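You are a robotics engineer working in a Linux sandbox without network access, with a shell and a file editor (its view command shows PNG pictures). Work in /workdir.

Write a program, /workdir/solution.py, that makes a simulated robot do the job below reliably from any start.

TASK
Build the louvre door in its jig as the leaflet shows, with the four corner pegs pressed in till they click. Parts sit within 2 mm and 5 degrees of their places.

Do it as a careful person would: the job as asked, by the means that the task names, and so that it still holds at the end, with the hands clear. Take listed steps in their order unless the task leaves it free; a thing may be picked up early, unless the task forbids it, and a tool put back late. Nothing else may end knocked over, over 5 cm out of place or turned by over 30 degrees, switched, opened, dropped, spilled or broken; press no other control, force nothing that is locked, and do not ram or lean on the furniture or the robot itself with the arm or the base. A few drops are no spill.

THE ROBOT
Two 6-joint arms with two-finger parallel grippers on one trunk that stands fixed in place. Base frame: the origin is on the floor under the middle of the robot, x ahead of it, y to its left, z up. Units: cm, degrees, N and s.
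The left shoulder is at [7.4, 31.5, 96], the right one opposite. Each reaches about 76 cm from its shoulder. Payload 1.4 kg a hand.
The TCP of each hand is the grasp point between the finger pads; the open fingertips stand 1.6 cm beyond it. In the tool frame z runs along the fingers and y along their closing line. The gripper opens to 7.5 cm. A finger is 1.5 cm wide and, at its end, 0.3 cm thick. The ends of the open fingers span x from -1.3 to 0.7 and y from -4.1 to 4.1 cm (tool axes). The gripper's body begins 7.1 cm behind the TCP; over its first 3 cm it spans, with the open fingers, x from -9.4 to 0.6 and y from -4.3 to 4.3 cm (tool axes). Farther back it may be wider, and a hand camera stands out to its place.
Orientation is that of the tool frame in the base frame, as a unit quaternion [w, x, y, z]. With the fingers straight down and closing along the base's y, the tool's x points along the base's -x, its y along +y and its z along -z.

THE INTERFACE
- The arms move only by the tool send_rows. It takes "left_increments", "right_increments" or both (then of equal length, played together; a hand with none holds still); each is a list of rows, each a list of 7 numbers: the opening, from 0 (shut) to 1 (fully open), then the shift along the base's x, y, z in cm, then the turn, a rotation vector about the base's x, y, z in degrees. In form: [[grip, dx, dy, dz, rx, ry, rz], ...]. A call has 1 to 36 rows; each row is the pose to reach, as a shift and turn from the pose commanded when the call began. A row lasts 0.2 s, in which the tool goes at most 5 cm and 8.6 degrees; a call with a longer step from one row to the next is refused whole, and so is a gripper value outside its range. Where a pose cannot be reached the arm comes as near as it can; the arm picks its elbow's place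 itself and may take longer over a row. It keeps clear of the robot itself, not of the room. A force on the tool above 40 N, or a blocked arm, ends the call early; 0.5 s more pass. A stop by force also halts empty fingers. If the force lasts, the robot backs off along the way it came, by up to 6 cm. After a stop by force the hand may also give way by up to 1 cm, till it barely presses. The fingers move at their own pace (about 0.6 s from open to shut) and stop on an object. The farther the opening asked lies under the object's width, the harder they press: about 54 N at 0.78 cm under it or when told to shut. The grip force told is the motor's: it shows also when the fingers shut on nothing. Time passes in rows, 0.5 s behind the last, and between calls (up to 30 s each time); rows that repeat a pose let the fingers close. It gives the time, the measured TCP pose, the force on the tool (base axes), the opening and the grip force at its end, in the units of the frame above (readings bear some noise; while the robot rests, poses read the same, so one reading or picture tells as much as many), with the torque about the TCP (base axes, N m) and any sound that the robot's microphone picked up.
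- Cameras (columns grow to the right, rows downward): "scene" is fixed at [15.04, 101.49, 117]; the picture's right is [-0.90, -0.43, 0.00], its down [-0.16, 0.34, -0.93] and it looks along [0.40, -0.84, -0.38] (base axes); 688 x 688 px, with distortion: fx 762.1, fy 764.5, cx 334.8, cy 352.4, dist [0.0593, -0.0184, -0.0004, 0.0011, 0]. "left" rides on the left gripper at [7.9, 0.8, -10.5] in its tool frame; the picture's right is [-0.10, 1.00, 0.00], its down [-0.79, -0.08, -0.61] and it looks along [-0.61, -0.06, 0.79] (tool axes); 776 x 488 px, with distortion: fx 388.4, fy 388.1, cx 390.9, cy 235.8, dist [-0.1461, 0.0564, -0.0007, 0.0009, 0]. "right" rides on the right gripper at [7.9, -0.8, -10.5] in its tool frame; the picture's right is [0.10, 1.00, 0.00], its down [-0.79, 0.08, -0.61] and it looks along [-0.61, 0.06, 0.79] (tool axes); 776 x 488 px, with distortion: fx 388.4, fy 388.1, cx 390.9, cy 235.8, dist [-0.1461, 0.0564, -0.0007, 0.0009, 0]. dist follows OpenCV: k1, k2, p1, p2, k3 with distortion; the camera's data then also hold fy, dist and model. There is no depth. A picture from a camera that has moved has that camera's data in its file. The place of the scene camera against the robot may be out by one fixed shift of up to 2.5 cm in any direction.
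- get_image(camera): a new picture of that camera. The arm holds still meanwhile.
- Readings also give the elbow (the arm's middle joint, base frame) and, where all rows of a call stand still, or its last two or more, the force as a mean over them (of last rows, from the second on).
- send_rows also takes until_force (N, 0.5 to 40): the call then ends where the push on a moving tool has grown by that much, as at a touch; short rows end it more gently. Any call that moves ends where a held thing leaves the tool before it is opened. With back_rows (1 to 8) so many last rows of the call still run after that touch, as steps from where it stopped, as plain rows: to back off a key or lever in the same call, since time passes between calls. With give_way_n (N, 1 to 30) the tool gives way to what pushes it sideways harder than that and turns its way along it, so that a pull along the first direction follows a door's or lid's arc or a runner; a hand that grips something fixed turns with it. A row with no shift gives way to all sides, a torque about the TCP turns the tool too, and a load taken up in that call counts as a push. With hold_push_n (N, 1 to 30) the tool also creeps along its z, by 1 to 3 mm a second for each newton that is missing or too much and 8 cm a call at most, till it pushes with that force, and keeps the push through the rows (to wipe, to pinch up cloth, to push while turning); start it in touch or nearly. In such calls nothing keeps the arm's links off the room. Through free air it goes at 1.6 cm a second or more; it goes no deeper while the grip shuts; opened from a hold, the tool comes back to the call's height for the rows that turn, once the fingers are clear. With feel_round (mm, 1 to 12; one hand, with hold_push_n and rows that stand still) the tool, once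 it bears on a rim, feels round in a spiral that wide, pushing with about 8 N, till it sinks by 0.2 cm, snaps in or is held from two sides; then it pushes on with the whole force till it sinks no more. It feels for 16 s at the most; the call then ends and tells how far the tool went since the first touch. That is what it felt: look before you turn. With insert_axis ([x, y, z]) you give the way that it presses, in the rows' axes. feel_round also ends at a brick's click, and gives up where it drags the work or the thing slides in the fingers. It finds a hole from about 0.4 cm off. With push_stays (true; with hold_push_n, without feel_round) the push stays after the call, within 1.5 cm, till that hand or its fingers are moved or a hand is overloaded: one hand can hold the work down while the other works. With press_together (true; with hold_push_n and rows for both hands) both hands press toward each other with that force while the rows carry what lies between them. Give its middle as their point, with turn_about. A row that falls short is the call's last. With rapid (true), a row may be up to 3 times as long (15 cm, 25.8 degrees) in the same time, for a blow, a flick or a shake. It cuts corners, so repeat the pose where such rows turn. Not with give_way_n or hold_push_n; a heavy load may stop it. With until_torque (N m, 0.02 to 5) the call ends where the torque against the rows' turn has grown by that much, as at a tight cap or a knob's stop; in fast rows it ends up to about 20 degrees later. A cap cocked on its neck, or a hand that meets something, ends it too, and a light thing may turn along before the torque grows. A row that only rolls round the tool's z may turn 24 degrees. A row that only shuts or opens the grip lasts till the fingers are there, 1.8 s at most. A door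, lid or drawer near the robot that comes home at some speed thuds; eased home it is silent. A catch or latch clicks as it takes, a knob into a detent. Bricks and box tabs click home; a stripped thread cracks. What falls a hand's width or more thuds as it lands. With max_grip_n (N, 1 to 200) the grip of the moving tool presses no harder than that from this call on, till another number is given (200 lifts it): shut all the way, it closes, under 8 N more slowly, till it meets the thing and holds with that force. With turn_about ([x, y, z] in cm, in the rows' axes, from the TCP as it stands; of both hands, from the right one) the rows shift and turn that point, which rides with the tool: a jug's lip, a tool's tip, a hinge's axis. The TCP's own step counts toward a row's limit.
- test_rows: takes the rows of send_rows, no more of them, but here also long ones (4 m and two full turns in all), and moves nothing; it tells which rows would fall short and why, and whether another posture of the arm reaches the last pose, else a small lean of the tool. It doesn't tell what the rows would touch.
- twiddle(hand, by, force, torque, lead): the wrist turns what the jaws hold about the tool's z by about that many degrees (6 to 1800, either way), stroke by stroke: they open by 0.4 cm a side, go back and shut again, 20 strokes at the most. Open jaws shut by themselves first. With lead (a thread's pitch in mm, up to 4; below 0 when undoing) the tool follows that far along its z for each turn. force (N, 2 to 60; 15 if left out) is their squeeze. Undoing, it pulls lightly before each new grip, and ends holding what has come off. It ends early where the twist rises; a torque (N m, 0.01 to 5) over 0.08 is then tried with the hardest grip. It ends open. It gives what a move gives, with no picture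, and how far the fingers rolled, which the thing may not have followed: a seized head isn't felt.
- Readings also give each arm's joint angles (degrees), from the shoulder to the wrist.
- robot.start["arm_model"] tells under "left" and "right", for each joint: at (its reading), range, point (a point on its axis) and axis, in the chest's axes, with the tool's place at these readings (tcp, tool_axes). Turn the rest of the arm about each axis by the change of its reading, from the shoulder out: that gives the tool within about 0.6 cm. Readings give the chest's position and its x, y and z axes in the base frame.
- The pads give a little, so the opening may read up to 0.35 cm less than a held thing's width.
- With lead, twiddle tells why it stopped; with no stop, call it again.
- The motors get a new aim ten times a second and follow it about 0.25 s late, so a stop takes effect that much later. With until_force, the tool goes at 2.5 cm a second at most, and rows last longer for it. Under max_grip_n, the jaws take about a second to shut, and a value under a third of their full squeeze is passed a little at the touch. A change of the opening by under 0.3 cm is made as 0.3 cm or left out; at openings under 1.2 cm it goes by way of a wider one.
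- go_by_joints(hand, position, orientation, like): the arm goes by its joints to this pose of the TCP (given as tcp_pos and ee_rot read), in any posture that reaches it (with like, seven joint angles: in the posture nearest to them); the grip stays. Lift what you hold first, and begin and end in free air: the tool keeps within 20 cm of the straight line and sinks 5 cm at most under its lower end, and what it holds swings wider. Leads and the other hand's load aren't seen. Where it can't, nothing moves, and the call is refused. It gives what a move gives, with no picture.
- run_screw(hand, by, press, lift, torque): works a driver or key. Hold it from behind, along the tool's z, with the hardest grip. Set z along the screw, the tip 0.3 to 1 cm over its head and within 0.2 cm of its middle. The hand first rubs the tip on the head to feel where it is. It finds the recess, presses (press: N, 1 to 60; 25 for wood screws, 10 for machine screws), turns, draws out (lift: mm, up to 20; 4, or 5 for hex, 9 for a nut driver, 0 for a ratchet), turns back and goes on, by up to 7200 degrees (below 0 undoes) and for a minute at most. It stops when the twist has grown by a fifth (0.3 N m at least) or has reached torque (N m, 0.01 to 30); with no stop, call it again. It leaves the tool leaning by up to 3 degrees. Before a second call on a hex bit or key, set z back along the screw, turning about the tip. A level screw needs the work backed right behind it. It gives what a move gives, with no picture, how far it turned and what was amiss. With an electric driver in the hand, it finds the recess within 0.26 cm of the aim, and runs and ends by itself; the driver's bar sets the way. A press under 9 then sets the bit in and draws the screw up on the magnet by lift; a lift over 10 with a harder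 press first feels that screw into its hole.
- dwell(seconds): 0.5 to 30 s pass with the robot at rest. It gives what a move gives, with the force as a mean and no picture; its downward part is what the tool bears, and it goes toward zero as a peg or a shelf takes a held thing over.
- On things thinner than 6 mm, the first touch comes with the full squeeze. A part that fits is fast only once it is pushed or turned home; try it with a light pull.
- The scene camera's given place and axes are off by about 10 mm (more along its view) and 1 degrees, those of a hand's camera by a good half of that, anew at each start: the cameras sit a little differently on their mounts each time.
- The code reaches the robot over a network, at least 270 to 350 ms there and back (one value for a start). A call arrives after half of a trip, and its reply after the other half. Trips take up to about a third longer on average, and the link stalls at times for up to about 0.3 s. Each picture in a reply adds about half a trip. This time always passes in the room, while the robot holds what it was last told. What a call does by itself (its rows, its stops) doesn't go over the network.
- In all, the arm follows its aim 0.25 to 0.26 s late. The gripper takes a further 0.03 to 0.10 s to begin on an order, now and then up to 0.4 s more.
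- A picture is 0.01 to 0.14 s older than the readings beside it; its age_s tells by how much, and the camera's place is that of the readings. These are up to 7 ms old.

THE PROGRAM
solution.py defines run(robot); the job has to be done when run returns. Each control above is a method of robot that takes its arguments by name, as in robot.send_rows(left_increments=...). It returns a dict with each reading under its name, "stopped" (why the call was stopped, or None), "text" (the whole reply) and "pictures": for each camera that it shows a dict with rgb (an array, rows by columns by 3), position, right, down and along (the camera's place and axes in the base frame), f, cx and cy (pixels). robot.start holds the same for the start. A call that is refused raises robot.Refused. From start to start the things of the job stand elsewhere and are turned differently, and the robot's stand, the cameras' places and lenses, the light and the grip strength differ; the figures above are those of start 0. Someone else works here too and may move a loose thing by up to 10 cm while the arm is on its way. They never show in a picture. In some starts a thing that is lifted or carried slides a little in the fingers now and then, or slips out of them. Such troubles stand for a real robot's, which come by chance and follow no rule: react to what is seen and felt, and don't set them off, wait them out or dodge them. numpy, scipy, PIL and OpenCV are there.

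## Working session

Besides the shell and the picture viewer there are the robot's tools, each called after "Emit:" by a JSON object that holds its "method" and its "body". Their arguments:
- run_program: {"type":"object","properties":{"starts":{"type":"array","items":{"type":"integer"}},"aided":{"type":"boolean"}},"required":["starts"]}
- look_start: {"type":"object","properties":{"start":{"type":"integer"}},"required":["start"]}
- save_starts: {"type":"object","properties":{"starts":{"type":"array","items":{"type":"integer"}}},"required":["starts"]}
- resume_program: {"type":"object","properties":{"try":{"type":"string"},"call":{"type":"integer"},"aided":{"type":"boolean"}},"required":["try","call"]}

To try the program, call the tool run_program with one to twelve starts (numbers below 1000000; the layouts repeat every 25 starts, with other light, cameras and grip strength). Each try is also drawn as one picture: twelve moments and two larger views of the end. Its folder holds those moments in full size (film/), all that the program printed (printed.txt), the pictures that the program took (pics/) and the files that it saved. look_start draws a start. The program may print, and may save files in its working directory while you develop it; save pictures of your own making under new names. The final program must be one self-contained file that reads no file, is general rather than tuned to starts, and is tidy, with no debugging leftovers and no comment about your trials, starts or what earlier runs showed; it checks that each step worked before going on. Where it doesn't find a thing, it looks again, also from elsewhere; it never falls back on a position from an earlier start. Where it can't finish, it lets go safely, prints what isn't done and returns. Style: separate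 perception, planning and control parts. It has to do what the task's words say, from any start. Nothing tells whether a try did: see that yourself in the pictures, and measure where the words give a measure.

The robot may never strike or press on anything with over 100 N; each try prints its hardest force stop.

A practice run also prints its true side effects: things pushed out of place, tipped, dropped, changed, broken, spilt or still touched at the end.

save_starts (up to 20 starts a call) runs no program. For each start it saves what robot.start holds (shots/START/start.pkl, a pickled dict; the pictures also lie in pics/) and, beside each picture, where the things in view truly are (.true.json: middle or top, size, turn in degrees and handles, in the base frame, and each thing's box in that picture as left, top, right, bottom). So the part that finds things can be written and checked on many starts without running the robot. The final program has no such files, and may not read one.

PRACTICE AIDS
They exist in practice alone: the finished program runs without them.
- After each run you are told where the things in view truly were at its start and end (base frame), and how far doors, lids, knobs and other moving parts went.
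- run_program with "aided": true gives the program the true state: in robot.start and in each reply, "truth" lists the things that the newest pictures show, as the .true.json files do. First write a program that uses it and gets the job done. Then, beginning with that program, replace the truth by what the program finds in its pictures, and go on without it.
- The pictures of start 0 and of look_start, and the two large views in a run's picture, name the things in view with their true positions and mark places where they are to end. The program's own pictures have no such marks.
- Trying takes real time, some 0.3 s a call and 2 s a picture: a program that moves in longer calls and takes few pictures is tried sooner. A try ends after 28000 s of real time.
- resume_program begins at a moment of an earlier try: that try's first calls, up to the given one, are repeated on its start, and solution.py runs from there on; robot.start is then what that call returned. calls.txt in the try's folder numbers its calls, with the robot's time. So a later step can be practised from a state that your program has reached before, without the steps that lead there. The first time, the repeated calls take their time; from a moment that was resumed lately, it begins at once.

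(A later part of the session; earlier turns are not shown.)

```bash
cd /workdir; cat src/e_parts.py src/e_scene.py
```

```text
# ======================================================================================
# The parts and their seats
# ======================================================================================

def is_jig_green(rgb):
    return (rgb[..., 1] > rgb[..., 0] - 4) & (rgb[..., 1] > 60)


def is_pale_wood(rgb):
    return (rgb[..., 0] > 110) & (rgb[..., 1] > 0.68 * rgb[..., 0]) & (rgb[..., 1] < 1.04 * rgb[..., 0])


def is_brown_wood(rgb):
    return (rgb[..., 0] > 40) & (rgb[..., 1] < 0.86 * rgb[..., 0]) & (rgb[..., 2] > 0.25 * rgb[..., 0])


def is_any_wood(rgb):
    return is_pale_wood(rgb) | is_brown_wood(rgb)


def is_jig_or_door(rgb):
    return is_jig_green(rgb) | is_any_wood(rgb)


def is_dark_wood(rgb):
    return (rgb[..., 0] < 210) & (rgb[..., 1] < 0.74 * rgb[..., 0]) & (rgb[..., 2] > 0.2 * rgb[..., 0])


@dataclasses.dataclass(eq=False)
class Kind:
    """A sort of part."""

    name: str
    count: int
    shape: Shape
    size: tuple             # half sizes
    has_colour: object
    symmetries: list        # the turns that leave it as it is
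    askew: tuple            # how far it may be off a level rest: height, roll, pitch
    least_share: float      # of its edges that the pictures must show
    grip_depth: float = 0   # of the fingertips under its top
    grip_offset: float = 0  # from its middle toward the camera, so that an end is in view

    @property
    def lies(self):
        """The ways in which it may lie: rolls about its length that look alike from above, and the heights of its top."""
        supports = np.array([BENCH, TRAY_TOP, 76.0, JIG_FLOOR + PANEL, 77.7, JIG_FLOOR + DOOR_TOP])
        if self is PEG:
            return [((0,), supports + 0.5)]
        if self is SLAT:
            return [((0,), (77.7,)), ((90,), supports + 0.6)]
        if self is STRIP:
            return [((0, 180, 38, -38), supports + 1.5), ((90, -90), supports + 3.4)]
        return [((0, 180), supports + 2.8), ((90, -90), supports + 3.6)]

    @property
    def corners(self):
        return np.array(list(itertools.product(BOTH, BOTH, BOTH))) * self.size

    def coloured(self, view, place, others):
        """The share of the points on the part's top that have its colour."""
        length, width, _ = np.minimum(self.size, 9)
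        along = np.linspace(-0.8, 0.8, 12) * length
        points = apply(place, np.c_[along, np.resize([0.3, -0.3], 12) * width, 0 * along])
        points[:, 2] += 0.85 / np.max(np.abs(place[2, :3]) / self.size) if self is not PEG else 0.15
        points = points[view.shows(points) & ~others.hide(points, view.camera[:3, 3])]
        return min(1.0, self.has_colour(view.colours(points)).mean() / 0.8) if len(points) else 1.0


AS_IT_IS, END_FOR_END = [np.eye(4)], [np.eye(4), turn(z=180)]
ANY_WAY = END_FOR_END + [turn(x=180), turn(y=180)]
ROUND = [end @ turn(x=angle) for end in END_FOR_END for angle in range(0, 360, 10)]

LEFT_STILE = Kind("left stile", 1, stile_shape(1), (14.5, 1.8, 1.4), is_pale_wood, AS_IT_IS, (0.25, 2, 2), 0.7, 1.7, 2.5)
RIGHT_STILE = Kind("right stile", 1, stile_shape(-1), (14.5, 1.8, 1.4), is_pale_wood, AS_IT_IS, (0.25, 2, 2), 0.7, 1.7, 2.5)
RAIL = Kind("rail", 2, rail_shape(), (11.5, 1.8, 1.4), is_pale_wood, END_FOR_END, (0.25, 2, 2), 0.7, 1.7, 4.5)
PEG = Kind("peg", 4, PegShape(), (1.5, 0.49, 0.49), is_dark_wood, ROUND, (0.35, 0.01, 7), 0.48, 0.95, 0.0)
SLAT = Kind("slat", 10, slat_shape(), (8.65, 0.31, 1.3), is_pale_wood, ANY_WAY, (0.25, 3, 1), 0.55, 1.2, 3.0)
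STRIP = Kind("cover strip", 2, strip_shape(), (10.8, 1.7, 0.42), is_brown_wood, END_FOR_END, (0.4, 8, 3), 0.6, 0.75, 4.5)
TRAY = Kind("tray", 1, tray_shape(), (9.5, 1.18, 0.5), is_any_wood, AS_IT_IS, (0.2, 0.5, 0.5), 0.55)


class Part:
    """A loose part: its pose in the base frame, how sure that is, and how well the pictures bore it out."""

    def __init__(self, kind, place, cov):
        self.kind, self.pose, self.cov = kind, place, cov
        self.hits = self.seen = self.looks = 0
        self.sought = False

    @property
    def blocks(self):
        return self.kind.shape.blocks.moved(self.pose)

    @property
    def spine(self):
        return apply(self.pose, np.outer(np.linspace(-0.9, 0.9, 9), (self.kind.size[0], 0, 0)))

    @property
    def way_out(self):
        """A slat that stands in slots is drawn out along them."""
        edgewise = self.pose[:3, 2] * np.sign(self.pose[2, 2])
        return edgewise if self.kind is SLAT and edgewise[2] > 0.6 else UP

    @property
    def share(self):
        return self.hits / max(self.seen, 1)

    @property
    def merit(self):
        return self.hits - 0.8 * (self.seen - self.hits)

    def rests_on(self, solids):
        """Whether it is neither within these solids nor up in the air."""
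        gaps = solids.distance(self.spine)
        return np.median(gaps) > -0.25 and (gaps.min() < max(self.kind.size[1:]) + 0.7 or self.spine[:, 2].min() < 77.2)

    def overlaps(self, other):
        """Whether this is only another reading of the other part, at much the same place."""
        lifts = np.outer(np.arange(-2, 2.1, 0.5), (0, 0, 1))
        body = Blocks([other.pose], [other.kind.size])
        return np.mean(np.min([body.distance(self.spine + lift) for lift in lifts], 0) < (1.2 if self.kind is SLAT else 0.3)) > 0.3


# How a part is led into its seat: one end goes in first and finds its stop, then the rest follows.
# Each station gives the shift along and across the part, the height, the dip of the first end, the roll and the yaw.
LEAD_IN = {
    "stile": [(-0.45, -0.4, 2.4, 3.2, 0, 0), (-0.45, -0.4, 1.05, 3.2, 0, 0), (0.6, -0.4, 1.0, 3.2, 0, 0),
              (0.55, -0.4, 0.35, 0, 0, 0), (0.3, 0.7, 0.3, 0, 0, 0), (0.1, 0.6, -0.6, 0, 0, 0), (0, 0.3, -0.8, 0, 0, 0)],
    "rail": [(-0.35, -0.5, 2.7, 4, 8, 0), (-0.35, -0.5, 1.45, 4, 8, 0), (0.7, -0.5, 1.35, 4, 8, 0), (0.7, -0.5, 0.8, 0, 8, 0),
             (0.4, 0.5, 0.6, 0, 2, 0), (0.2, 0.4, -0.6, 0, 0, 0), (-0.2, 0, -1.2, 0, -1, 0), (0, 0, -1.2, 0, 0, 0)],
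    "peg": [(-0.3, 0, 1.6, 32, 0, 0), (-0.3, 0, 0.6, 32, 0, 0), (0.6, 0, 0.55, 32, 0, 0), (0.5, 0, 0.4, 16, 0, 0),
            (0.3, 0, 0.2, 0, 0, 0), (0, 0, -0.3, 0, 0, 0)],
    "slat": [(-0.17, 0.27, 4.5, 7, 0, -0.6), (-0.17, 0.27, 3.0, 7, 0, -0.6), (0.7, 0.2, 2.45, 7, 0, -0.6),
             (0.7, -0.3, 2.35, 7, 0, -0.6), (1.0, 0.2, 1.6, 1, 0, -0.6), (0.7, 0.15, 0.8, -0.5, 0, -0.4),
             (0.1, 0.05, -0.5, 0, 0, 0)],
    "strip": [(0, -0.4, 1.9, 0, 18, 0), (0, -0.4, 0.55, 0, 18, 0), (0, 0.4, 0.45, 0, 18, 0), (0, 0.3, 0.2, 0, 9, 0),
              (0, 0.15, -0.1, 0, 0, 0), (0, 0, -1.0, 0, 0, 0)],
}


class Seat:
    """A part's place in the jig's frame, with the parts that guide it there and the side on which it has a stop."""

    def __init__(self, name, kind, nominal, lead_in, guides=(), stop_side=1):
        self.name, self.kind, self.nominal = name, kind, nominal
        self.lead_in, self.guides, self.stop_side = lead_in, guides, stop_side
        self.grip_depth = kind.grip_depth
        self.taken, self.done, self.presses = None, False, 0

    def stations(self, tool):
        """The tool's poses on the way in, for a tool that has this pose once the part is home."""
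        if self.kind is PEG:
            lean = tool[:3, 2] + 0.1 * tool[:3, 0]
            foot = shift(*self.pose[:3, 3] - (0, 0, PegShape.HALF)) @ turn(z=np.degrees(np.arctan2(lean[1], lean[0])))
        else:
            foot = self.pose @ shift(z=self.kind.shape.points[:, 2].min())
        side = self.stop_side
        return np.array([foot @ shift(along, side * across, height) @ turn(y=dip, z=yaw) @ turn(x=-side * roll)
                         for along, across, height, dip, roll, yaw in self.lead_in]) @ inverse(foot) @ tool

    @property
    def pose(self):
        """Where the part belongs, given where its guides have come to lie."""
        moves = [to_twist(inverse(self.nominal) @ level(guide.taken @ inverse(guide.nominal), 0) @ self.nominal)
                 for guide in self.guides]
        return self.nominal @ from_twist(np.mean(moves, 0)) if moves else self.nominal

    @property
    def poses(self):
        return [self.pose @ symmetry for symmetry in self.kind.symmetries]

    @property
    def way_out(self):
        return UP if self.kind is PEG else self.pose[:3, 2]

    def height_of(self, place):
        """How far a part with this pose stands out of the seat; being aside counts, too."""
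        home = self.turned_like(self.pose, place)
        marks = np.outer(BOTH, (1.5, 0, 0)) if self.kind is PEG else self.kind.corners
        offsets = apply(place, marks) - apply(home, marks)
        heights = offsets @ self.way_out
        return max(heights.max(), np.linalg.norm(offsets - np.outer(heights, self.way_out), axis=1).max() - 0.35)

    def note(self, place):
        """A part with this pose has been seen to sit here."""
        place = self.turned_like(place, self.nominal)
        self.taken = place if self.kind in (PEG, SLAT) else level(place, self.nominal[2, 3])

    def turned_like(self, seat_pose, place):
        """The one among the equal poses in this seat that is nearest to the given pose."""
        return max((seat_pose @ symmetry for symmetry in self.kind.symmetries),
                   key=lambda option: np.sum(option[:3, :3] * place[:3, :3]))


def leaflet_steps():
    """The seats, step by step."""
    sides, ends = {"left": 1, "right": -1}, {"far": 1, "near": -1}
    stiles = [Seat(f"{side} stile", kind, shift(0, 9.7 * sides[side], 1.4), LEAD_IN["stile"], (), sides[side])
              for side, kind in zip(sides, (LEFT_STILE, RIGHT_STILE))]
    rails = [Seat(f"{end} rail", RAIL, shift(12.7 * ends[end], 0, 1.4) @ turn(z=90), LEAD_IN["rail"], stiles, ends[end])
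             for end in ends]
    pegs = [Seat(f"{end} {side} peg", PEG, shift(12.7 * ends[end], 9.7 * sides[side], 3.6) @ turn(y=90), LEAD_IN["peg"], [rail])
            for end, rail in zip(ends, rails) for side in sides]
    slats = [Seat(f"slat {k + 1}", SLAT, shift(9 - 2 * k, 0, 1.65) @ turn(y=-SLANT) @ turn(z=90), LEAD_IN["slat"], stiles)
             for k in (9, *range(9))]
    slats[0].grip_depth = 0.8  # a finger that went deeper would be wedged between this slat and the rail
    strips = [Seat(f"{side} cover strip", STRIP, shift(0, 9.7 * sides[side], DOOR_TOP + 0.42), LEAD_IN["strip"], [stile])
              for side, stile in zip(sides, stiles)]
    return stiles, rails, pegs, slats, strips


# ======================================================================================
# Perception: the jig and the parts on the bench
# ======================================================================================

JIG = jig_shape()
CHEST = Blocks.box((-15, -43.8, 79), (16.3, 43.8, 85.2))
ARM_NOISE = spread(0.08, 0.08, 0.08, 0.15, 0.15, 0.15)
PLAY = spread(0.03, 0.03, 0.01, 0.05, 0.03, 0.15)


class Scene:
    """What is known about the bench."""

    def __init__(self, calibration):
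        self.calibration, self.parts, self.steps = calibration, [], leaflet_steps()
        self.load, self.vacated, self.failed_grips = None, {}, []
        self.fixtures = CHEST + Blocks.box((0, -120, 60), (120, 120, BENCH))
        self.red_at_foot = 0.0

    @property
    def jig(self):
        return self.calibration.jig()

    @property
    def seats(self):
        return list(itertools.chain(*self.steps))

    def door(self, without=None):
        """The jig with the parts in it as one shape."""
        shape = Shape()
        shape.include(JIG, np.eye(4))
        for seat in self.seats:
            if seat.taken is not None and seat is not without:
                shape.include(seat.kind.shape, seat.taken)
        return shape

    def keep_off_leaflet(self):
        """The leaflet leans back on a stand behind the jig."""
        foot = shift(self.jig[0, 3] + 19.5, self.jig[1, 3], BENCH) @ turn(y=24)
        self.fixtures += Blocks.box((0, -22, -1), (12, 22, 32), foot)

    def loose(self, *without):
        return sum((part.blocks for part in self.parts if part not in without), Blocks())

    def obstacles(self, *without):
        return self.fixtures + self.door().blocks.moved(self.jig) + self.loose(*without)

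    def over_jig(self, place):
        return (np.abs(inverse(self.jig) @ place)[:2, 3] < (15, 12.5)).all()

    def known(self, kind):
        return [part for part in self.parts if part.kind is kind]

    def missing(self, kind):
        return kind.count - len(self.known(kind)) - sum(seat.kind is kind and seat.taken is not None for seat in self.seats)

    def arm_doubt(self, view, place):
        """Covariance of a pose in a picture that stems from the arm, as a twist about that pose."""
        if view.doubt is None:
            view.doubt = self.calibration.tool_spread(view.hand, backward(view.hand, view.reading)) + 2 * ARM_NOISE
        return carry_spread(view.doubt, inverse(place) @ view.tool)

    # ---- the jig

    def find_jig(self, view, expected=()):
        """Search the whole picture for the jig."""
        self.calibration.hold_jig()
        colour = is_jig_green if self.steps[0][0].taken is None else is_jig_or_door
        guesses = [guess @ turn(z=90 * round((heading(self.jig) - heading(guess)) / 90))
                   for guess in itertools.islice(propose([view], (16.1, 13.3), colour, JIG_FLOOR), 3)]
        fits = [locate(view, self.door(), guess, self.arm_doubt(view, guess) + spread(2.5, 2.5, 0.1, 0.1, 0.1, 5),
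                       self.hiding(view), searches=3, enough=0.76) for guess in [*guesses, *expected]]
        LOG("    find jig", [(fit.count, round(fit.share, 2), fit.pose[:2, 3].round(1).tolist()) for fit in fits])  # dev
        fits = [fit for fit in fits if fit.share > 0.6 and fit.count > 90]
        if not fits:
            return None
        fit = max(fits, key=lambda fit: fit.merit)
        self.calibration.forget_jig(fit.pose)
        return self.learn(view, fit)

    def hiding(self, view):
        """What may hide the door in this picture."""
        load = self.load
        held = load.part.kind.shape.blocks.moved(view.tool @ load.held) if load and load.hand == view.hand else Blocks()
        return held + self.loose() + CHEST

    def sight_jig(self, view, least_share=0.5):
        """The jig's pose as this picture shows it, or None."""
        self.calibration.loosen_jig(0.04, 0.08)
        fit = locate(view, self.door(), self.jig, self.arm_doubt(view, self.jig), self.hiding(view), enough=0.72)
        LOG(f"    door v{view.number} n={fit.count} s={fit.share:.2f}", to_twist(inverse(view.tool) @ self.jig @ inverse(fit.pose) @ view.tool))  # dev
        if fit.share < least_share or fit.count < 30:
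            return None
        return self.learn(view, fit)

    def sight_strained(self, view):
        """The jig's pose in a picture taken while the arm bears on it and bends, or None; that teaches nothing."""
        cov = self.arm_doubt(view, self.jig) + spread(0.25, 0.25, 0.25, 0.4, 0.4, 0.4)
        fit = locate(view, self.door(), self.jig, cov, self.hiding(view), enough=0.72)
        LOG(f"    strained v{view.number} n={fit.count} s={fit.share:.2f}", to_twist(inverse(self.jig) @ fit.pose))  # dev
        return fit.pose if fit.share > 0.6 and fit.count > 25 else None

    def learn(self, view, fit):
        tool_in_jig = inverse(fit.pose) @ view.tool
        cov = carry_spread(2 * np.linalg.inv(fit.information + 0.1 * np.eye(6)), inverse(tool_in_jig)) + ARM_NOISE
        self.calibration.learn(view.hand, backward(view.hand, view.reading), tool_in_jig, cov)
        view.tool = self.calibration.truly(view.hand, view.reading)
        return view.tool @ inverse(tool_in_jig)

    def weigh_corners(self, view, jig):
        """Gather evidence on which end of the jig has the red corners."""
        for end, side in itertools.product(BOTH, BOTH):
            points = apply(jig, [(end * 15.3, side * y, 1.0) for y in (9.5, 10.3, 11.0)]
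                           + [(end * x, side * 12.3, 1.0) for x in (12.5, 13.3, 14.0)])
            red, green, _ = view.colours(points[view.shows(points)]).T
            self.red_at_foot -= end * np.sum((red - green) / (red + green + 1) - 0.2)

    def sight_seated(self, view, jig, seat, guess, cov):
        """Fit a part that lies in the jig; the poses are in the jig's frame."""
        fit = locate(view, seat.kind.shape, jig @ guess, cov, self.hiding(view) + self.door(seat).blocks.moved(jig))
        fit.pose = inverse(jig) @ fit.pose
        return fit

    def sight_in_seat(self, view, jig, seat):
        """The fit of the part that was put into this seat, or None."""
        kind = seat.kind
        covs = [spread(0.8, 0.08, 0.08, 0.01, 2, 2)] if kind is PEG else \
            [spread(0.12, 0.1, 0.15, 1, 0.6, 0.5), spread(0.5, 0.4, 0.8, 5, 3, 2)]
        fits = [self.sight_seated(view, jig, seat, seat.taken, cov) for cov in covs]
        LOG("      in seat", [(fit.count, round(fit.share, 2)) for fit in fits])  # dev
        fit = fits[0] if fits[0].share > fits[-1].share - 0.12 else fits[-1]
        return fit if fit.share > kind.least_share and fit.count > 12 else None

    def sight_guides(self, view, jig, seat):
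        """The parts that lead another one in have some play in the jig."""
        for guide in seat.guides:
            fit = self.sight_seated(view, jig, guide, guide.taken, PLAY)
            if fit.share > 0.6:
                guide.taken = level(fit.pose, guide.nominal[2, 3])

    # ---- loose parts

    def follow(self, part, views, others, most=4):
        """Correct a part's pose by each picture that shows it; gives its pose as the last of them shows it."""
        def cover(view):
            return (view.shows(part.spine) / np.linalg.norm(part.spine - view.camera[:3, 3], axis=1)).mean()

        shown = None
        for view in sorted((view for view in views if cover(view) > 0.003), key=cover, reverse=True)[:most]:
            total = part.cov + self.arm_doubt(view, part.pose)
            fit = locate(view, part.kind.shape, part.pose, total, others, searches=1 + 2 * (len(views) == 1))
            move = to_twist(inverse(part.pose) @ fit.pose)
            coloured = part.kind.coloured(view, fit.pose, others) if len(views) > 1 else 1.0
            part.hits += coloured * fit.count - move @ np.linalg.solve(total, move)
            part.seen += len(fit.seen)
            if coloured * fit.share > 0.4 and fit.count > 12:
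                gain, shown = part.cov @ np.linalg.inv(total), fit
                part.pose = part.pose @ from_twist(gain @ move)
                part.cov, part.looks = part.cov - gain @ (total - fit.cov) @ gain.T, part.looks + 1
            elif part.seen > 100 and part.share < 0.3:
                break
        return shown

    def sight_close(self, view, part, others):
        """The part's pose as a picture from just above it shows it, or None."""
        kind, cov = part.kind, part.cov + self.arm_doubt(view, part.pose)
        narrow, wide = (cov + spread(share * kind.size[0], *[aside] * 2, 0, 0, 0) for share, aside in ((0.07, 0.05), (0.3, 0.3)))
        fit, _ = locate_either(view, kind.shape, part.pose, narrow, wide, others)
        LOG(f"    part v{view.number}", fit.count, round(fit.share, 2), to_twist(inverse(part.pose) @ fit.pose))  # dev
        return fit.pose if fit.share > min(kind.least_share, 0.6) - 0.05 and fit.count > 12 else None

    def candidates(self, views, kinds, rolls, heights):
        """Parts of these like kinds, rolled about their length by one of these angles, that the pictures may show."""
        first, others, missing = kinds[0], self.obstacles(), sum(map(self.missing, kinds))
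        length, width, depth = np.take(first.size, [0, 2, 1] if rolls[0] % 180 else [0, 1, 2])
        cov = spread(0.1 * length + 0.3, 0.3, *first.askew, 1 + 10 / length)
        clear = []
        for group in [views] + [[view] for view in views]:
            if len(clear) >= missing + (first is PEG and missing):
                return
            for height in heights:
                tops = (top for top in propose(group, (min(length, 11.2), width), first.has_colour, height)
                        if others.distance(top[None, :3, 3])[0] > 0.2 + 0.6 * (first is SLAT))
                for top in itertools.islice(tops, missing + 3):
                    tries = [Part(kind, top @ shift(z=-depth) @ turn(z=yaw) @ turn(x=roll), carry_spread(cov, turn(x=-roll)))
                             for kind in kinds for roll in rolls for yaw in ((0,) if kind.symmetries[1:] else (0, 180))]
                    if any(map(tries[0].overlaps, clear)):
                        continue
                    for part in tries:
                        self.follow(part, views, others)
                    best = max(tries, key=lambda part: part.merit)
                    if np.median(others.distance(best.spine)) > depth - 0.7:
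                        clear += [best] if best.share > first.least_share + 0.15 and best.looks >= 2 else []
                        yield best

    def reconsider(self, part, views):
        """The best reading of a part that may lean in any way, by all these pictures."""
        kind, others, length = part.kind, self.obstacles(), part.kind.size[0]
        wide = spread(0.3 + 0.08 * length, 0.4, 0.6, 0.01 if kind is PEG else 20, 2 + 30 / length, 1 + 25 / length)
        starts, tries = [part.pose] * 4, [part.pose]
        if kind is PEG:
            starts += [level(part.pose) @ turn(z=yaw) @ turn(y=dip) for yaw in range(0, 360, 45) for dip in (25, 65)]
        else:
            starts += [part.pose @ turn(x=roll) for roll in (40, -40)]
            wide = carry_spread(wide, pose(matrix=part.pose[:3, :3].T @ level(part.pose)[:3, :3]))
        for start in starts:
            tries.append(search_pose(views, kind.shape, search_pose(views, kind.shape, start, wide, others), wide / 6, others))
        tries = [Part(kind, place, wide / 12) for place in tries]
        for again in tries:
            self.follow(again, views, others, most=5)
        return max((again for again in tries if again.rests_on(others)), key=lambda again: again.merit, default=Part(kind, part.pose, wide))

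    def best_of(self, parts):
        """These readings of missing parts, best first, as long as any is missing and no known part has that place."""
        for part in sorted(parts, key=lambda part: -part.merit):
            if self.missing(part.kind) > 0 and not any(map(part.overlaps, self.parts)):
                yield part

    def add(self, part):
        """Note a loose part; it cannot be inside what it lies on."""
        up = np.abs(part.pose[2, :3])
        depth = PegShape.RADIUS if part.kind is PEG and up[0] < 0.7 else np.min(part.kind.size / np.maximum(up, 1e-6))
        below = part.pose[:3, 3] - np.outer(np.arange(0, depth, 0.02), UP)
        part.pose = shift(z=0.02 * np.sum(self.obstacles().distance(below) < 0)) @ part.pose
        self.parts.append(part)
        LOG(f"  found {part.kind.name} {part.pose[:3, 3]} yaw {heading(part.pose):.0f} tilt {tilt(part.pose):.0f} share {part.share:.2f}")  # dev

    def discover(self, views, kinds, rolls, heights):
        """Note the parts of these kinds that are still missing and that the pictures show."""
        for part in self.best_of(self.candidates(views, kinds, rolls, heights)):
            if part.share > part.kind.least_share + 0.05 and part.looks >= 2:
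                self.add(part)

    def strays(self, views, kind):
        """Readings of a part of this kind that may have come to lie in any way and on anything."""
        guesses, readings = [], []
        for rolls, heights in kind.lies:
            guesses += self.candidates(views, (kind,), rolls, heights)
        for guess in self.best_of(guesses):
            if len(readings) < 8 and not any(part.share > 0.72 and guess.overlaps(part) for part in readings):
                readings.append(self.reconsider(guess, views))
        return readings

    # ---- the part in the hand

    def sight_load(self, view):
        """Correct the held part's pose in the tool frame; tells whether it has slid in the fingers."""
        kind, held = self.load.part.kind, self.load.held
        wobble = 3 if kind is STRIP else 0.7
        steady, loose = (carry_spread(cov, inverse(held) @ shift(z=1.0))
                         for cov in (spread(0.16, 0.04, 0.1, 0.5, 0.6, 0.5), spread(0.5, 0.04, 0.5, wobble, 7, wobble)))
        fit, slid = locate_either(view, kind.shape, view.tool @ held, steady, loose, handicap={SLAT: 25, PEG: 5}.get(kind, 1))
        LOG(f"    held v{view.number} n={fit.count} s={fit.share:.2f}", to_twist(inverse(held) @ inverse(view.tool) @ fit.pose), "SLID" * slid)  # dev
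        if fit.share > 0.4:
            self.load.held = inverse(view.tool) @ fit.pose
        return slid
```

```bash
cd /workdir; cat dev/ed.py dev/res.sh dev/hooks.py dev/x8.py dev/tr.sh dev/lg.sh; cat src/d_perception.py | sed -n 1,285p | grep -n "^def \|^class \|    def "; ls runs/045_start152 | grep ck | tr '\n' ' '; ls runs/045_start167 | grep ck | tr '\n' ' '; ls runs/045_start182 | grep ck | tr '\n' ' '; ls runs/045_start168 | grep ck | tr '\n' ' '
```

```text
def edit(p,*pairs):
    p='/workdir/'+p; s=open(p).read()
    for a,b in pairs:
        assert s.count(a)==1,(p,a,s.count(a))
        s=s.replace(a,b)
    open(p,'w').write(s)
def block(p,start,end,new):
    """replace from the start marker up to (not including) the end marker"""
    p='/workdir/'+p; s=open(p).read(); assert s.count(start)==1,(start,s.count(start)); i=s.index(start); j=s.index(end,i+1) if end else len(s)
    open(p,'w').write(s[:i]+new+s[j:])
#!/bin/bash
# res.sh RUN START CALL [python code run on job before going on]
cd /workdir
cat > /tmp/x.py <<EOT
def run(robot):
    robot=Counter(robot); job=restore(robot,'/workdir/runs/$(printf %03d $1)_start$2/ck$3.pkl'); refresh(job); scene=job.scene
    $4
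    try: job.build()
    except Trouble as t: LOG('FAILED',t); print('FAILED',t)
    checkpoint(job); job.finish()
EOT
dev/build.sh dev/hooks.py /tmp/x.py


# ---- development hooks
import pickle, time
np.set_printoptions(precision=2, suppress=True, linewidth=200)
class Counter:
    def __init__(s, robot): s._r=robot; s.n=0; s.t=0
    def __getattr__(s, k):
        f=getattr(s._r,k)
        if k in('start','Refused'): return f
        def g(**kw):
            s.n+=1; r=f(**kw); s.t=r.get('time',s.t)
            if r.get('stopped'): LOG('   STOP',s.n,r['stopped'][:150])
            for key in r:
                if 'heard' in key or 'reach' in key: LOG('   NOTE',s.n,key,r[key])
            return r
        return g
VIEWS=[0]; LOADS=[None]
_look=Arm.look
def look(self):
    v=_look(self); v.number=VIEWS[0]; VIEWS[0]+=1
    d={k:x for k,x in v.picture.items() if k!='rgb'}
    d['png']=cv2.imencode('.png',v.rgb)[1]
    pickle.dump(dict(pic=d,tool=v.tool,mount=v.mount,opening=self.width,hand=v.hand,reading=v.reading,call=self.robot.n,load=LOADS[0] and LOADS[0].load and LOADS[0].load.held,cal=(self.calibration.state.copy(),self.calibration.cov.copy())),open(f'v{v.number:03d}.pkl','wb'))
    return v
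Arm.look=look
LOGF=open('log.txt','w'); ROBOT=[None]
def LOG(*a): print(f'[{ROBOT[0].n}]',*a,file=LOGF,flush=True)
_ci=Counter.__init__
def ci(s,robot): _ci(s,robot); ROBOT[0]=s
Counter.__init__=ci
KINDS={k.name:k for k in (LEFT_STILE,RIGHT_STILE,RAIL,PEG,SLAT,STRIP,TRAY)}
class _P(pickle.Pickler):
    def persistent_id(s,o):
        if isinstance(o,Kind): return ('kind',o.name)
        if isinstance(o,Counter): return ('robot',)
        if isinstance(o,type) and o.__name__ in globals() and globals()[o.__name__] is o and o.__module__==Job.__module__: return ('cls',o.__name__)
        if isinstance(o,dict) and 'pictures' in o and 'text' in o: return ('reply',)
        if isinstance(o,list) and any(o is v for v in LEAD_IN.values()): return ('lead',[k for k,v in LEAD_IN.items() if v is o][0])
    def reducer_override(s,o):
        if type(o).__module__==Job.__module__ and not isinstance(o,type) and hasattr(o,'__dict__') and not callable(o): return (object.__new__,(type(o),),o.__dict__)
        return NotImplemented
def checkpoint(job):
    LOADS[0]=job.scene
    _P(open(f'ck{ROBOT[0].n}.pkl','wb')).dump(job); LOG('CHECKPOINT')
def restore(robot,path):
    class U(pickle.Unpickler):
        def persistent_load(s,i): return {'kind':lambda:KINDS[i[1]],'robot':lambda:robot,'cls':lambda:globals()[i[1]],'reply':lambda:None,'lead':lambda:LEAD_IN[i[1]]}[i[0]]()
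    job=U(open(path,'rb')).load(); robot.n=int(path.split('ck')[-1][:-4]); return job
def refresh(job):
    sc=job.scene; old={s.name:s for s in sc.seats}; sc.steps=leaflet_steps()
    for new in sc.seats:
        o=old[new.name]; new.taken,new.done,new.presses=o.taken,o.done,getattr(o,'presses',0)
    sc.failed_grips=[]
    if not hasattr(job.scout,'lost_at'): job.scout.lost_at={}
    if not hasattr(sc,'vacated'): sc.vacated={LEFT_STILE:shift(job.scout.first_jig[0,3],job.scout.first_jig[1,3]-19.5,76.3)}
    for p in sc.parts: p.sought=False
def run(robot):
    robot=Counter(robot); job=Job(robot)
    try: job.build()
    except Trouble as t: LOG('FAILED',t); print('FAILED',t)
    checkpoint(job); job.finish()
#!/bin/bash
# troubles of a run: tr.sh RUN
for d in /workdir/runs/$(printf %03d $1)_start*; do echo "--- ${d##*/} clicks $(grep -c 'heard snap' $d/log.txt) slid $(grep -c SLID $d/log.txt)"; grep "TROUBLE\|LOST\|FAILED\|STOP\|NOTE" $d/log.txt | grep -v "heard snap" | sed 's/  */ /g' | cut -c1-110 | head -${2:-14}; done
#!/bin/bash
# brief log: lg.sh RUN START [from call] [to call] [extra pattern to hide]
awk -v a=${3:-0} -v b=${4:-99999} '{n=substr($1,2)+0; if(n>=a&&n<=b) print}' /workdir/runs/$(printf %03d $1)_start$2/log.txt | grep -v "${5:-station\|above\|at grip\|door v\|CHECK\|held v\|found slat\|found cover\|found rail\|stile \[}" | sed 's/np.float64//g; s/array//g; s/  */ /g' | cut -c1-170
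11:def picture_pose(picture):
16:def sample(image, pixels):
22:def edge_distances(slope_x, slope_y, strength):
34:def without_cast(image):
41:def angle_bin(along):
45:class View:
48:    def __init__(self, picture, tool, mount, opening=None, hand=None, reading=None):
63:    def camera(self):
66:    def in_common(self, other):
74:    def edge_distance(self, bins, rows, columns):
80:    def clear_of_gripper(self, opening):
88:    def project(self, points):
98:    def pixels(self, points):
102:    def indices(self, pixels):
106:    def shows(self, points):
109:    def colours(self, points):
113:class Sighting:
116:    def __init__(self, place, information, cov, seen, hits):
123:    def merit(self):
127:def visible_edges(view, shape, place, others):
142:def search_pose(views, shape, place, cov, others=None, rounds=10, tries=300):
169:def edge_peaks(view, pixels, along, reach):
184:def refine_pose(view, shape, place, guess, cov, others=None, reaches=(4, 3)):
197:        def across(at):
213:def locate(view, shape, guess, cov, others=None, searches=2, enough=None):
218:    def worth(fit):
232:def locate_either(view, shape, guess, narrow, wide, others=None, handicap=5):
239:def propose(views, half_sizes, has_colour, height):
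278:def rectangle(length, width, spacing):
ck132.pkl ck166.pkl ck217.pkl ck248.pkl ck360.pkl ck441.pkl ck498.pkl ck518.pkl ck53.pkl ck117.pkl ck146.pkl ck198.pkl ck229.pkl ck337.pkl ck403.pkl ck463.pkl ck53.pkl ck556.pkl ck605.pkl ck634.pkl ck661.pkl ck690.pkl ck719.pkl ck749.pkl ck776.pkl ck802.pkl ck829.pkl ck964.pkl ck123.pkl ck153.pkl ck203.pkl ck234.pkl ck332.pkl ck416.pkl ck473.pkl ck53.pkl ck709.pkl ck120.pkl ck147.pkl ck176.pkl ck221.pkl ck315.pkl ck355.pkl ck53.pkl ck542.pkl ck577.pkl ck604.pkl ck630.pkl ck656.pkl ck683.pkl ck714.pkl ck743.pkl ck770.pkl ck801.pkl ck836.pkl ck870.pkl ck896.pkl ck921.pkl 
```

```bash
cd /workdir; sed -n 95,235p src/d_perception.py
```

```text
        return np.stack([x * gain + 2 * p1 * x * y + p2 * (r + 2 * x * x),
                         y * gain + p1 * (r + 2 * y * y) + 2 * p2 * x * y], -1) * self.focal + self.centre

    def pixels(self, points):
        """Pixels of points given in the base frame."""
        return self.project(apply(inverse(self.camera), points))

    def indices(self, pixels):
        return (pixels[..., 1].round().clip(0, self.height - 1).astype(int),
                pixels[..., 0].round().clip(0, self.width - 1).astype(int))

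    def shows(self, points):
        return self.free[self.indices(self.pixels(points))] & (apply(inverse(self.camera), points)[..., 2] > 3)

    def colours(self, points):
        return self.balanced[self.indices(self.pixels(points))].astype(float)


class Sighting:
    """A shape's pose as fitted in one picture."""

    def __init__(self, place, information, cov, seen, hits):
        self.pose, self.information, self.cov = place, information, cov
        self.seen, self.hits = seen, hits
        self.count = int(hits.sum())
        self.share = self.count / max(len(seen), 1)

    @property
    def merit(self):
        return self.count - 0.6 * (len(self.seen) - self.count)


def visible_edges(view, shape, place, others):
    """The shape's edge samples that nothing hides, with their pixels and their directions in the picture."""
    to_camera = inverse(view.camera) @ place
    eye = inverse(to_camera)[:3, 3]
    points, tangents = shape.edges(eye)
    inside = apply(to_camera, points)
    pixels = view.project(inside)
    along = view.project(apply(to_camera, points + 0.02 * tangents)) - pixels
    length = np.linalg.norm(along, axis=1)
    seen = np.flatnonzero((inside[:, 2] > 3) & (length * inside[:, 2] > 0.005 * view.focal[0]))
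    blocks = shape.blocks if others is None else shape.blocks + others.moved(inverse(place))
    seen = seen[~blocks.hide(points[seen], eye)]
    return seen, points[seen], pixels[seen], along[seen] / length[seen, None]


def search_pose(views, shape, place, cov, others=None, rounds=10, tries=300):
    """Annealed random search for the pose at which the shape's edges lie on edges of the pictures."""
    outlines = []
    for view in views:
        _, points, pixels, along = visible_edges(view, shape, place, others)
        keep = RANDOM.permutation(np.flatnonzero((np.abs(pixels - view.centre) < view.centre + 40).all(1)))[:220]
        outlines += [(view, points[keep], angle_bin(along[keep]))] if len(keep) >= 8 else []
    if not outlines:
        return place
    stiffness, mean, scatter, blur = np.linalg.inv(cov), np.zeros(6), cov, None
    for step in range(rounds):
        twists = RANDOM.multivariate_normal(mean, scatter, tries * (4 if step == 0 else 1))
        twists[0] = mean
        turns = Rotation.from_rotvec(np.radians(twists[:, 3:])).as_matrix().transpose(0, 2, 1)
        score = -0.5 * ((twists @ stiffness) * twists).sum(1)
        for view, points, bins in outlines:
            pixels = view.project(apply(inverse(view.camera) @ place, points @ turns + twists[:, None, :3]))
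            blur = blur or np.clip(np.median(pixels.std(0)) / 3, 1.5, 8)
            rows, columns = view.indices(pixels)
            match = 1 / (1 + (view.edge_distance(bins, rows, columns) / blur) ** 2) - 0.45
            score += (match * view.free[rows, columns]).sum(1)
        best = twists[np.argsort(-score)[:tries // 10]]
        mean, scatter = best[:8].mean(0), 1.1 * np.cov(best.T) + 1e-4 * cov
        blur = max(1.2 if len(views) == 1 else 2.5, 0.8 * blur)
    return place @ from_twist(best[0])


def edge_peaks(view, pixels, along, reach):
    """Offsets and strengths of the picture's edges across each sample."""
    normals = np.c_[-along[:, 1], along[:, 0]]
    steps = np.arange(-reach - 1, reach + 2.0)
    lines = pixels[:, None] + steps[None, :, None] * normals[:, None]
    dx, dy = (sum(sample(slope, lines + aside * along[:, None]) for aside in (-1.5, 0, 1.5)) / 3
              for slope in (view.slope_x, view.slope_y))
    across = np.linalg.norm(dx * normals[:, :1, None] + dy * normals[:, 1:, None], axis=2)
    askew = np.linalg.norm(dx * along[:, :1, None] + dy * along[:, 1:, None], axis=2)[:, 1:-1]
    before, here, after = across[:, :-2], across[:, 1:-1], across[:, 2:]
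    peak = (here > before) & (here >= after) & (here > 3) & (askew < 0.45 * here)
    offsets = steps[1:-1] + np.where(peak, 0.5 * (before - after) / np.minimum(before - 2 * here + after, -1e-6), 0)
    return normals, offsets, np.where(peak, here, 0)


def refine_pose(view, shape, place, guess, cov, others=None, reaches=(4, 3)):
    """Robust least squares on the edges near the shape's outline, held to the guess by its covariance."""
    stiffness, to_view = np.linalg.inv(cov), inverse(view.camera)
    nudges = [from_twist(step) for step in np.eye(6) * 0.01]
    for reach in reaches:
        seen, points, pixels, along = visible_edges(view, shape, place, others)
        free = view.free[view.indices(pixels)]
        seen, points, pixels, along = seen[free], points[free], pixels[free], along[free]
        if len(seen) < 6:
            return Sighting(place, np.zeros((6, 6)), cov, seen, np.zeros(len(seen), bool))
        normals, offsets, strengths = edge_peaks(view, pixels, along, reach)
        rows = np.arange(len(seen))

        def across(at):
            return ((view.project(apply(to_view @ at, points)) - pixels) * normals).sum(1)

        slopes = np.stack([across(place @ nudge) for nudge in nudges], 1) / 0.01
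        for width in np.maximum(reach * np.array([0.6, 0.45, 0.35, 0.28, 0.25]), 0.7):
            now = across(place)
            appeal = np.sqrt(strengths) * np.exp(-0.5 * ((offsets - now[:, None]) / (1.5 * width)) ** 2)
            chosen = appeal.argmax(1)
            found, miss = appeal[rows, chosen] > 1e-3, offsets[rows, chosen] - now
            weights = found / (1 + (miss / width) ** 2) ** 2
            information = slopes.T @ (slopes * weights[:, None])
            pull = slopes.T @ (weights * miss) - stiffness @ to_twist(inverse(guess) @ place)
            place = place @ from_twist(np.linalg.solve(information + stiffness, pull))
    return Sighting(place, information, np.linalg.inv(information + stiffness), seen, found & (np.abs(miss) < 1.3))


def locate(view, shape, guess, cov, others=None, searches=2, enough=None):
    """The best fit of a shape near a guess; cov is the guess's covariance in the shape's own frame.

    With `enough`, the search is repeated for a while till the picture shows that share of the edges.
    """
    def worth(fit):
        away = to_twist(inverse(guess) @ fit.pose)
        return fit.merit - 0.5 * away @ np.linalg.solve(cov, away)

    best = refine_pose(view, shape, guess, guess, cov, others)
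    for count in range(searches if enough is None else 8 * searches):
        if count >= searches and best.share > enough:
            break
        start = search_pose([view], shape, guess, cov, others)
        reaches = (4, 3) if count < searches else (12, 8, 5, 3)
        best = max(best, refine_pose(view, shape, start, guess, cov, others, reaches), key=worth)
    return best


def locate_either(view, shape, guess, narrow, wide, others=None, handicap=5):
    """Fit with the narrow covariance, unless the wide one gives a clearly better fit; tells whether it did."""
    near, far = (locate(view, shape, guess, cov, others, enough=0.55) for cov in (narrow, wide))
    LOG(f"      either {near.count} {near.share:.2f} {far.count} {far.share:.2f} gain {far.merit - near.merit:.0f}", to_twist(inverse(guess) @ far.pose))  # dev
```

```bash
cd /workdir; dev/lg.sh 45 168 355 470 "CHECK\|either\|in seat" | head -120
```

```text
[355] door v89 n=187 s=0.80 [-0.03 0.16 -0. -0.1 0.02 -0.14]
[355] RESULT far right peg v89 (26, 0.74, ([ 1.67, 0.01, -0.05, -0.03, 0.28, 1.08]), (-0.29))
[355] jig [40.5 -1.44] -0.0 miss 2.4
[357] door v90 n=205 s=0.97 [ 0.16 -0.15 -0.04 -0.29 0.1 0.26]
[363] haul 0.0 [0. 0. 0.] [0. 0. 0.] [-0.1, -0.7, 1.0]
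[364] haul 0.2 [ 1.45 0.03 -0.06] [ 0.96 0.02 -0.04] [-4.1, -0.5, 1.3]
[365] haul 0.2 [ 3.27 0.07 -0.19] [ 1.22 0.03 -0.09] [-7.3, -0.9, 2.1]
[366] haul 0.2 [ 5.18 0.18 -0.34] [ 1.27 0.08 -0.1 ] [-8.5, -0.6, 2.9]
[367] haul 0.1 [ 7.09 0.3 -0.48] [ 1.27 0.08 -0.09] [-11.3, -1.6, 2.5]
[368] haul 0.0 [ 9.02 0.54 -0.63] [ 1.29 0.16 -0.1 ] [-13.8, -3.9, 1.6]
[369] haul 1.4 [ 8.8 0.7 -0.83] [-0.15 0.11 -0.14] [-8.2, 1.1, 3.8]
[370] haul 1.5 [10.46 0.92 -0.96] [ 1.11 0.14 -0.08] [-15.3, -3.9, 2.2]
[371] haul 2.6 [10.45 0.94 -1.14] [-0.01 0.01 -0.12] [-12.1, -1.8, 2.2]
[376] find jig [(451, 0.87, [43.3, -1.6]), (195, 0.31, [36.6, 25.6]), (83, 0.23, [51.4, -25.8]), (452, 0.87, [43.3, -1.6])]
[376] jig [43.23 -1.56] -0.6 miss 0.5
[376] == near left peg right cost 12.4 to seat [ 36.52 -40.06 75.53] roll 0 held [-0.34 0. 1.89] [-0.71 -0. 0.71]
[378] part v92 45 0.75 [ 0.03 -0.13 0.01 -0.02 -3.78 -1.16]
[380] at grip [ 0.05 0.05 0.03 0.05 -0.37 0.06]
[386] held v94 n=12 s=0.71 [-0.04 -0.01 -0.08 -0. 0.19 0.04] 
[386] door v94 n=374 s=0.82 [-0.14 -0.1 -0.06 0.16 -0.16 0. ]
[389] above [ -1.39 0.34 -0.36 -0.23 -21.22 -23.97]
[390] station [ -0.49 -0.1 -0.23 -0.31 -21.6 -25.03]
[391] station [ -0.54 0.16 -0.39 0.23 -21.4 -25.32]
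[392] station [ -0.71 -0.12 -0.15 0.55 -10.89 -13.31]
[393] station [-0.79 -0.37 0.19 0.79 0.03 -1. ]
[394] station [-0.74 -0.37 0.21 0.78 0.48 -0.22]
[395] strained v95 n=133 s=0.94 [-0.07 0.25 -0.15 -0.32 0.37 0.64]
[395] DEPTH near left peg 0.68 0.76
[400] held v97 n=11 s=0.65 [-0.01 -0. -0. -0. 0.04 -0. ] 
[400] door v97 n=376 s=0.81 [-0.04 -0.04 -0.1 0.17 -0. 0.01]
[403] above [ -1.38 0.42 -0.31 -0.12 -20.88 -23.95]
[404] station [ -0.55 0.04 -0.32 -0.24 -21.12 -24.81]
[405] station [ -0.51 0.22 -0.5 -0.04 -21.29 -25.25]
[406] station [ -0.74 -0.07 -0.2 0.67 -10.83 -13.29]
[407] station [-0.77 -0.14 0.05 0.52 0.59 -0.16]
[408] station [-0.74 -0.19 0.11 0.26 0.84 0.36]
[409] strained v98 n=126 s=0.95 [-0.07 0.19 -0.07 -0.47 0.21 0.55]
[409] DEPTH near left peg 0.74 0.76
[414] held v100 n=15 s=0.79 [-0.03 0.01 0.1 0.02 -9.31 0.2 ] SLID
[421] laid v101 (44, 0.73, ([-0.11, -0.1 , 0.02, 0.09, -0.11, -0.64]))
[421] found peg [ 36.28 -40.06 75.53] yaw -74 tilt 7 share 0.73
[421] TROUBLE the near left peg does not go in
[421] == near left peg right cost 12.7 to seat [ 36.28 -40.06 75.53] roll 0 held [-0.34 0. 1.89] [-0.71 0. 0.71]
[423] part v102 42 0.7 [-0.1 0.04 0.04 0.02 -0.11 0.04]
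[425] at grip [-0. -0.05 0.06 0.11 -0.33 -0.31]
[431] held v104 n=16 s=0.89 [-0.07 0. -0.13 0.01 -0.18 0.01] 
[431] door v104 n=369 s=0.81 [ 0. -0.02 -0.06 0.17 -0.02 0. ]
[432] above [ -1.45 0.43 -0.35 -0.08 -21.19 -24.01]
[433] station [ -0.62 0.07 -0.44 -0.35 -21.05 -24.64]
[434] station [ -0.67 0.26 -0.56 -0.07 -21.09 -25.06]
[435] station [ -0.84 -0.01 -0.27 0.42 -10.39 -13.04]
[436] station [-0.94 -0.23 0.07 0.76 0.86 -0.48]
[437] station [-0.83 -0.26 0.11 0.2 1.25 0.25]
[438] strained v105 n=130 s=0.94 [-0.08 0.22 -0.09 -0.48 0.14 0.63]
[438] DEPTH near left peg 0.87 0.95
[443] held v107 n=14 s=0.70 [ 0.02 0. 0.03 0. -0.17 0.05] 
[443] door v107 n=374 s=0.81 [-0.02 0.02 -0.05 0.15 -0.02 0.06]
[445] above [ -1.38 0.32 -0.27 0.13 -20.95 -24.03]
[446] station [ -0.64 0.04 -0.34 -0.13 -20.91 -24.71]
[447] station [ -0.65 0.17 -0.44 0.2 -20.93 -25.13]
[448] station [ -0.89 -0.11 -0.16 0.54 -10.51 -13.18]
[449] station [-0.99 -0.37 0.21 0.91 0.97 -0.51]
[450] station [-0.85 -0.42 0.22 0.71 1.36 -0.21]
[451] strained v108 n=139 s=0.95 [-0.1 0.23 -0.11 -0.42 0.22 0.64]
[451] DEPTH near left peg 0.86 0.94
[456] held v110 n=11 s=0.55 [-0.03 0. -0.05 0. -0.03 0. ] 
[462] laid v111 (40, 0.67, ([ 0.34, 0.26, 0.22, 0.08, -0.1 , -0.23]))
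[462] found peg [ 36.57 -40.17 75.6 ] yaw -74 tilt 7 share 0.63
[462] TROUBLE the near left peg does not go in
[462] == near left peg right cost 12.4 to seat [ 36.57 -40.17 75.6 ] roll 0 held [-0.34 0. 1.89] [-0.71 -0. 0.71]
[464] part v112 46 0.77 [ 0.02 0.05 0.05 0.05 -0.14 -0.24]
[466] at grip [-0.01 0.07 0.12 0.21 0.15 0.16]
```

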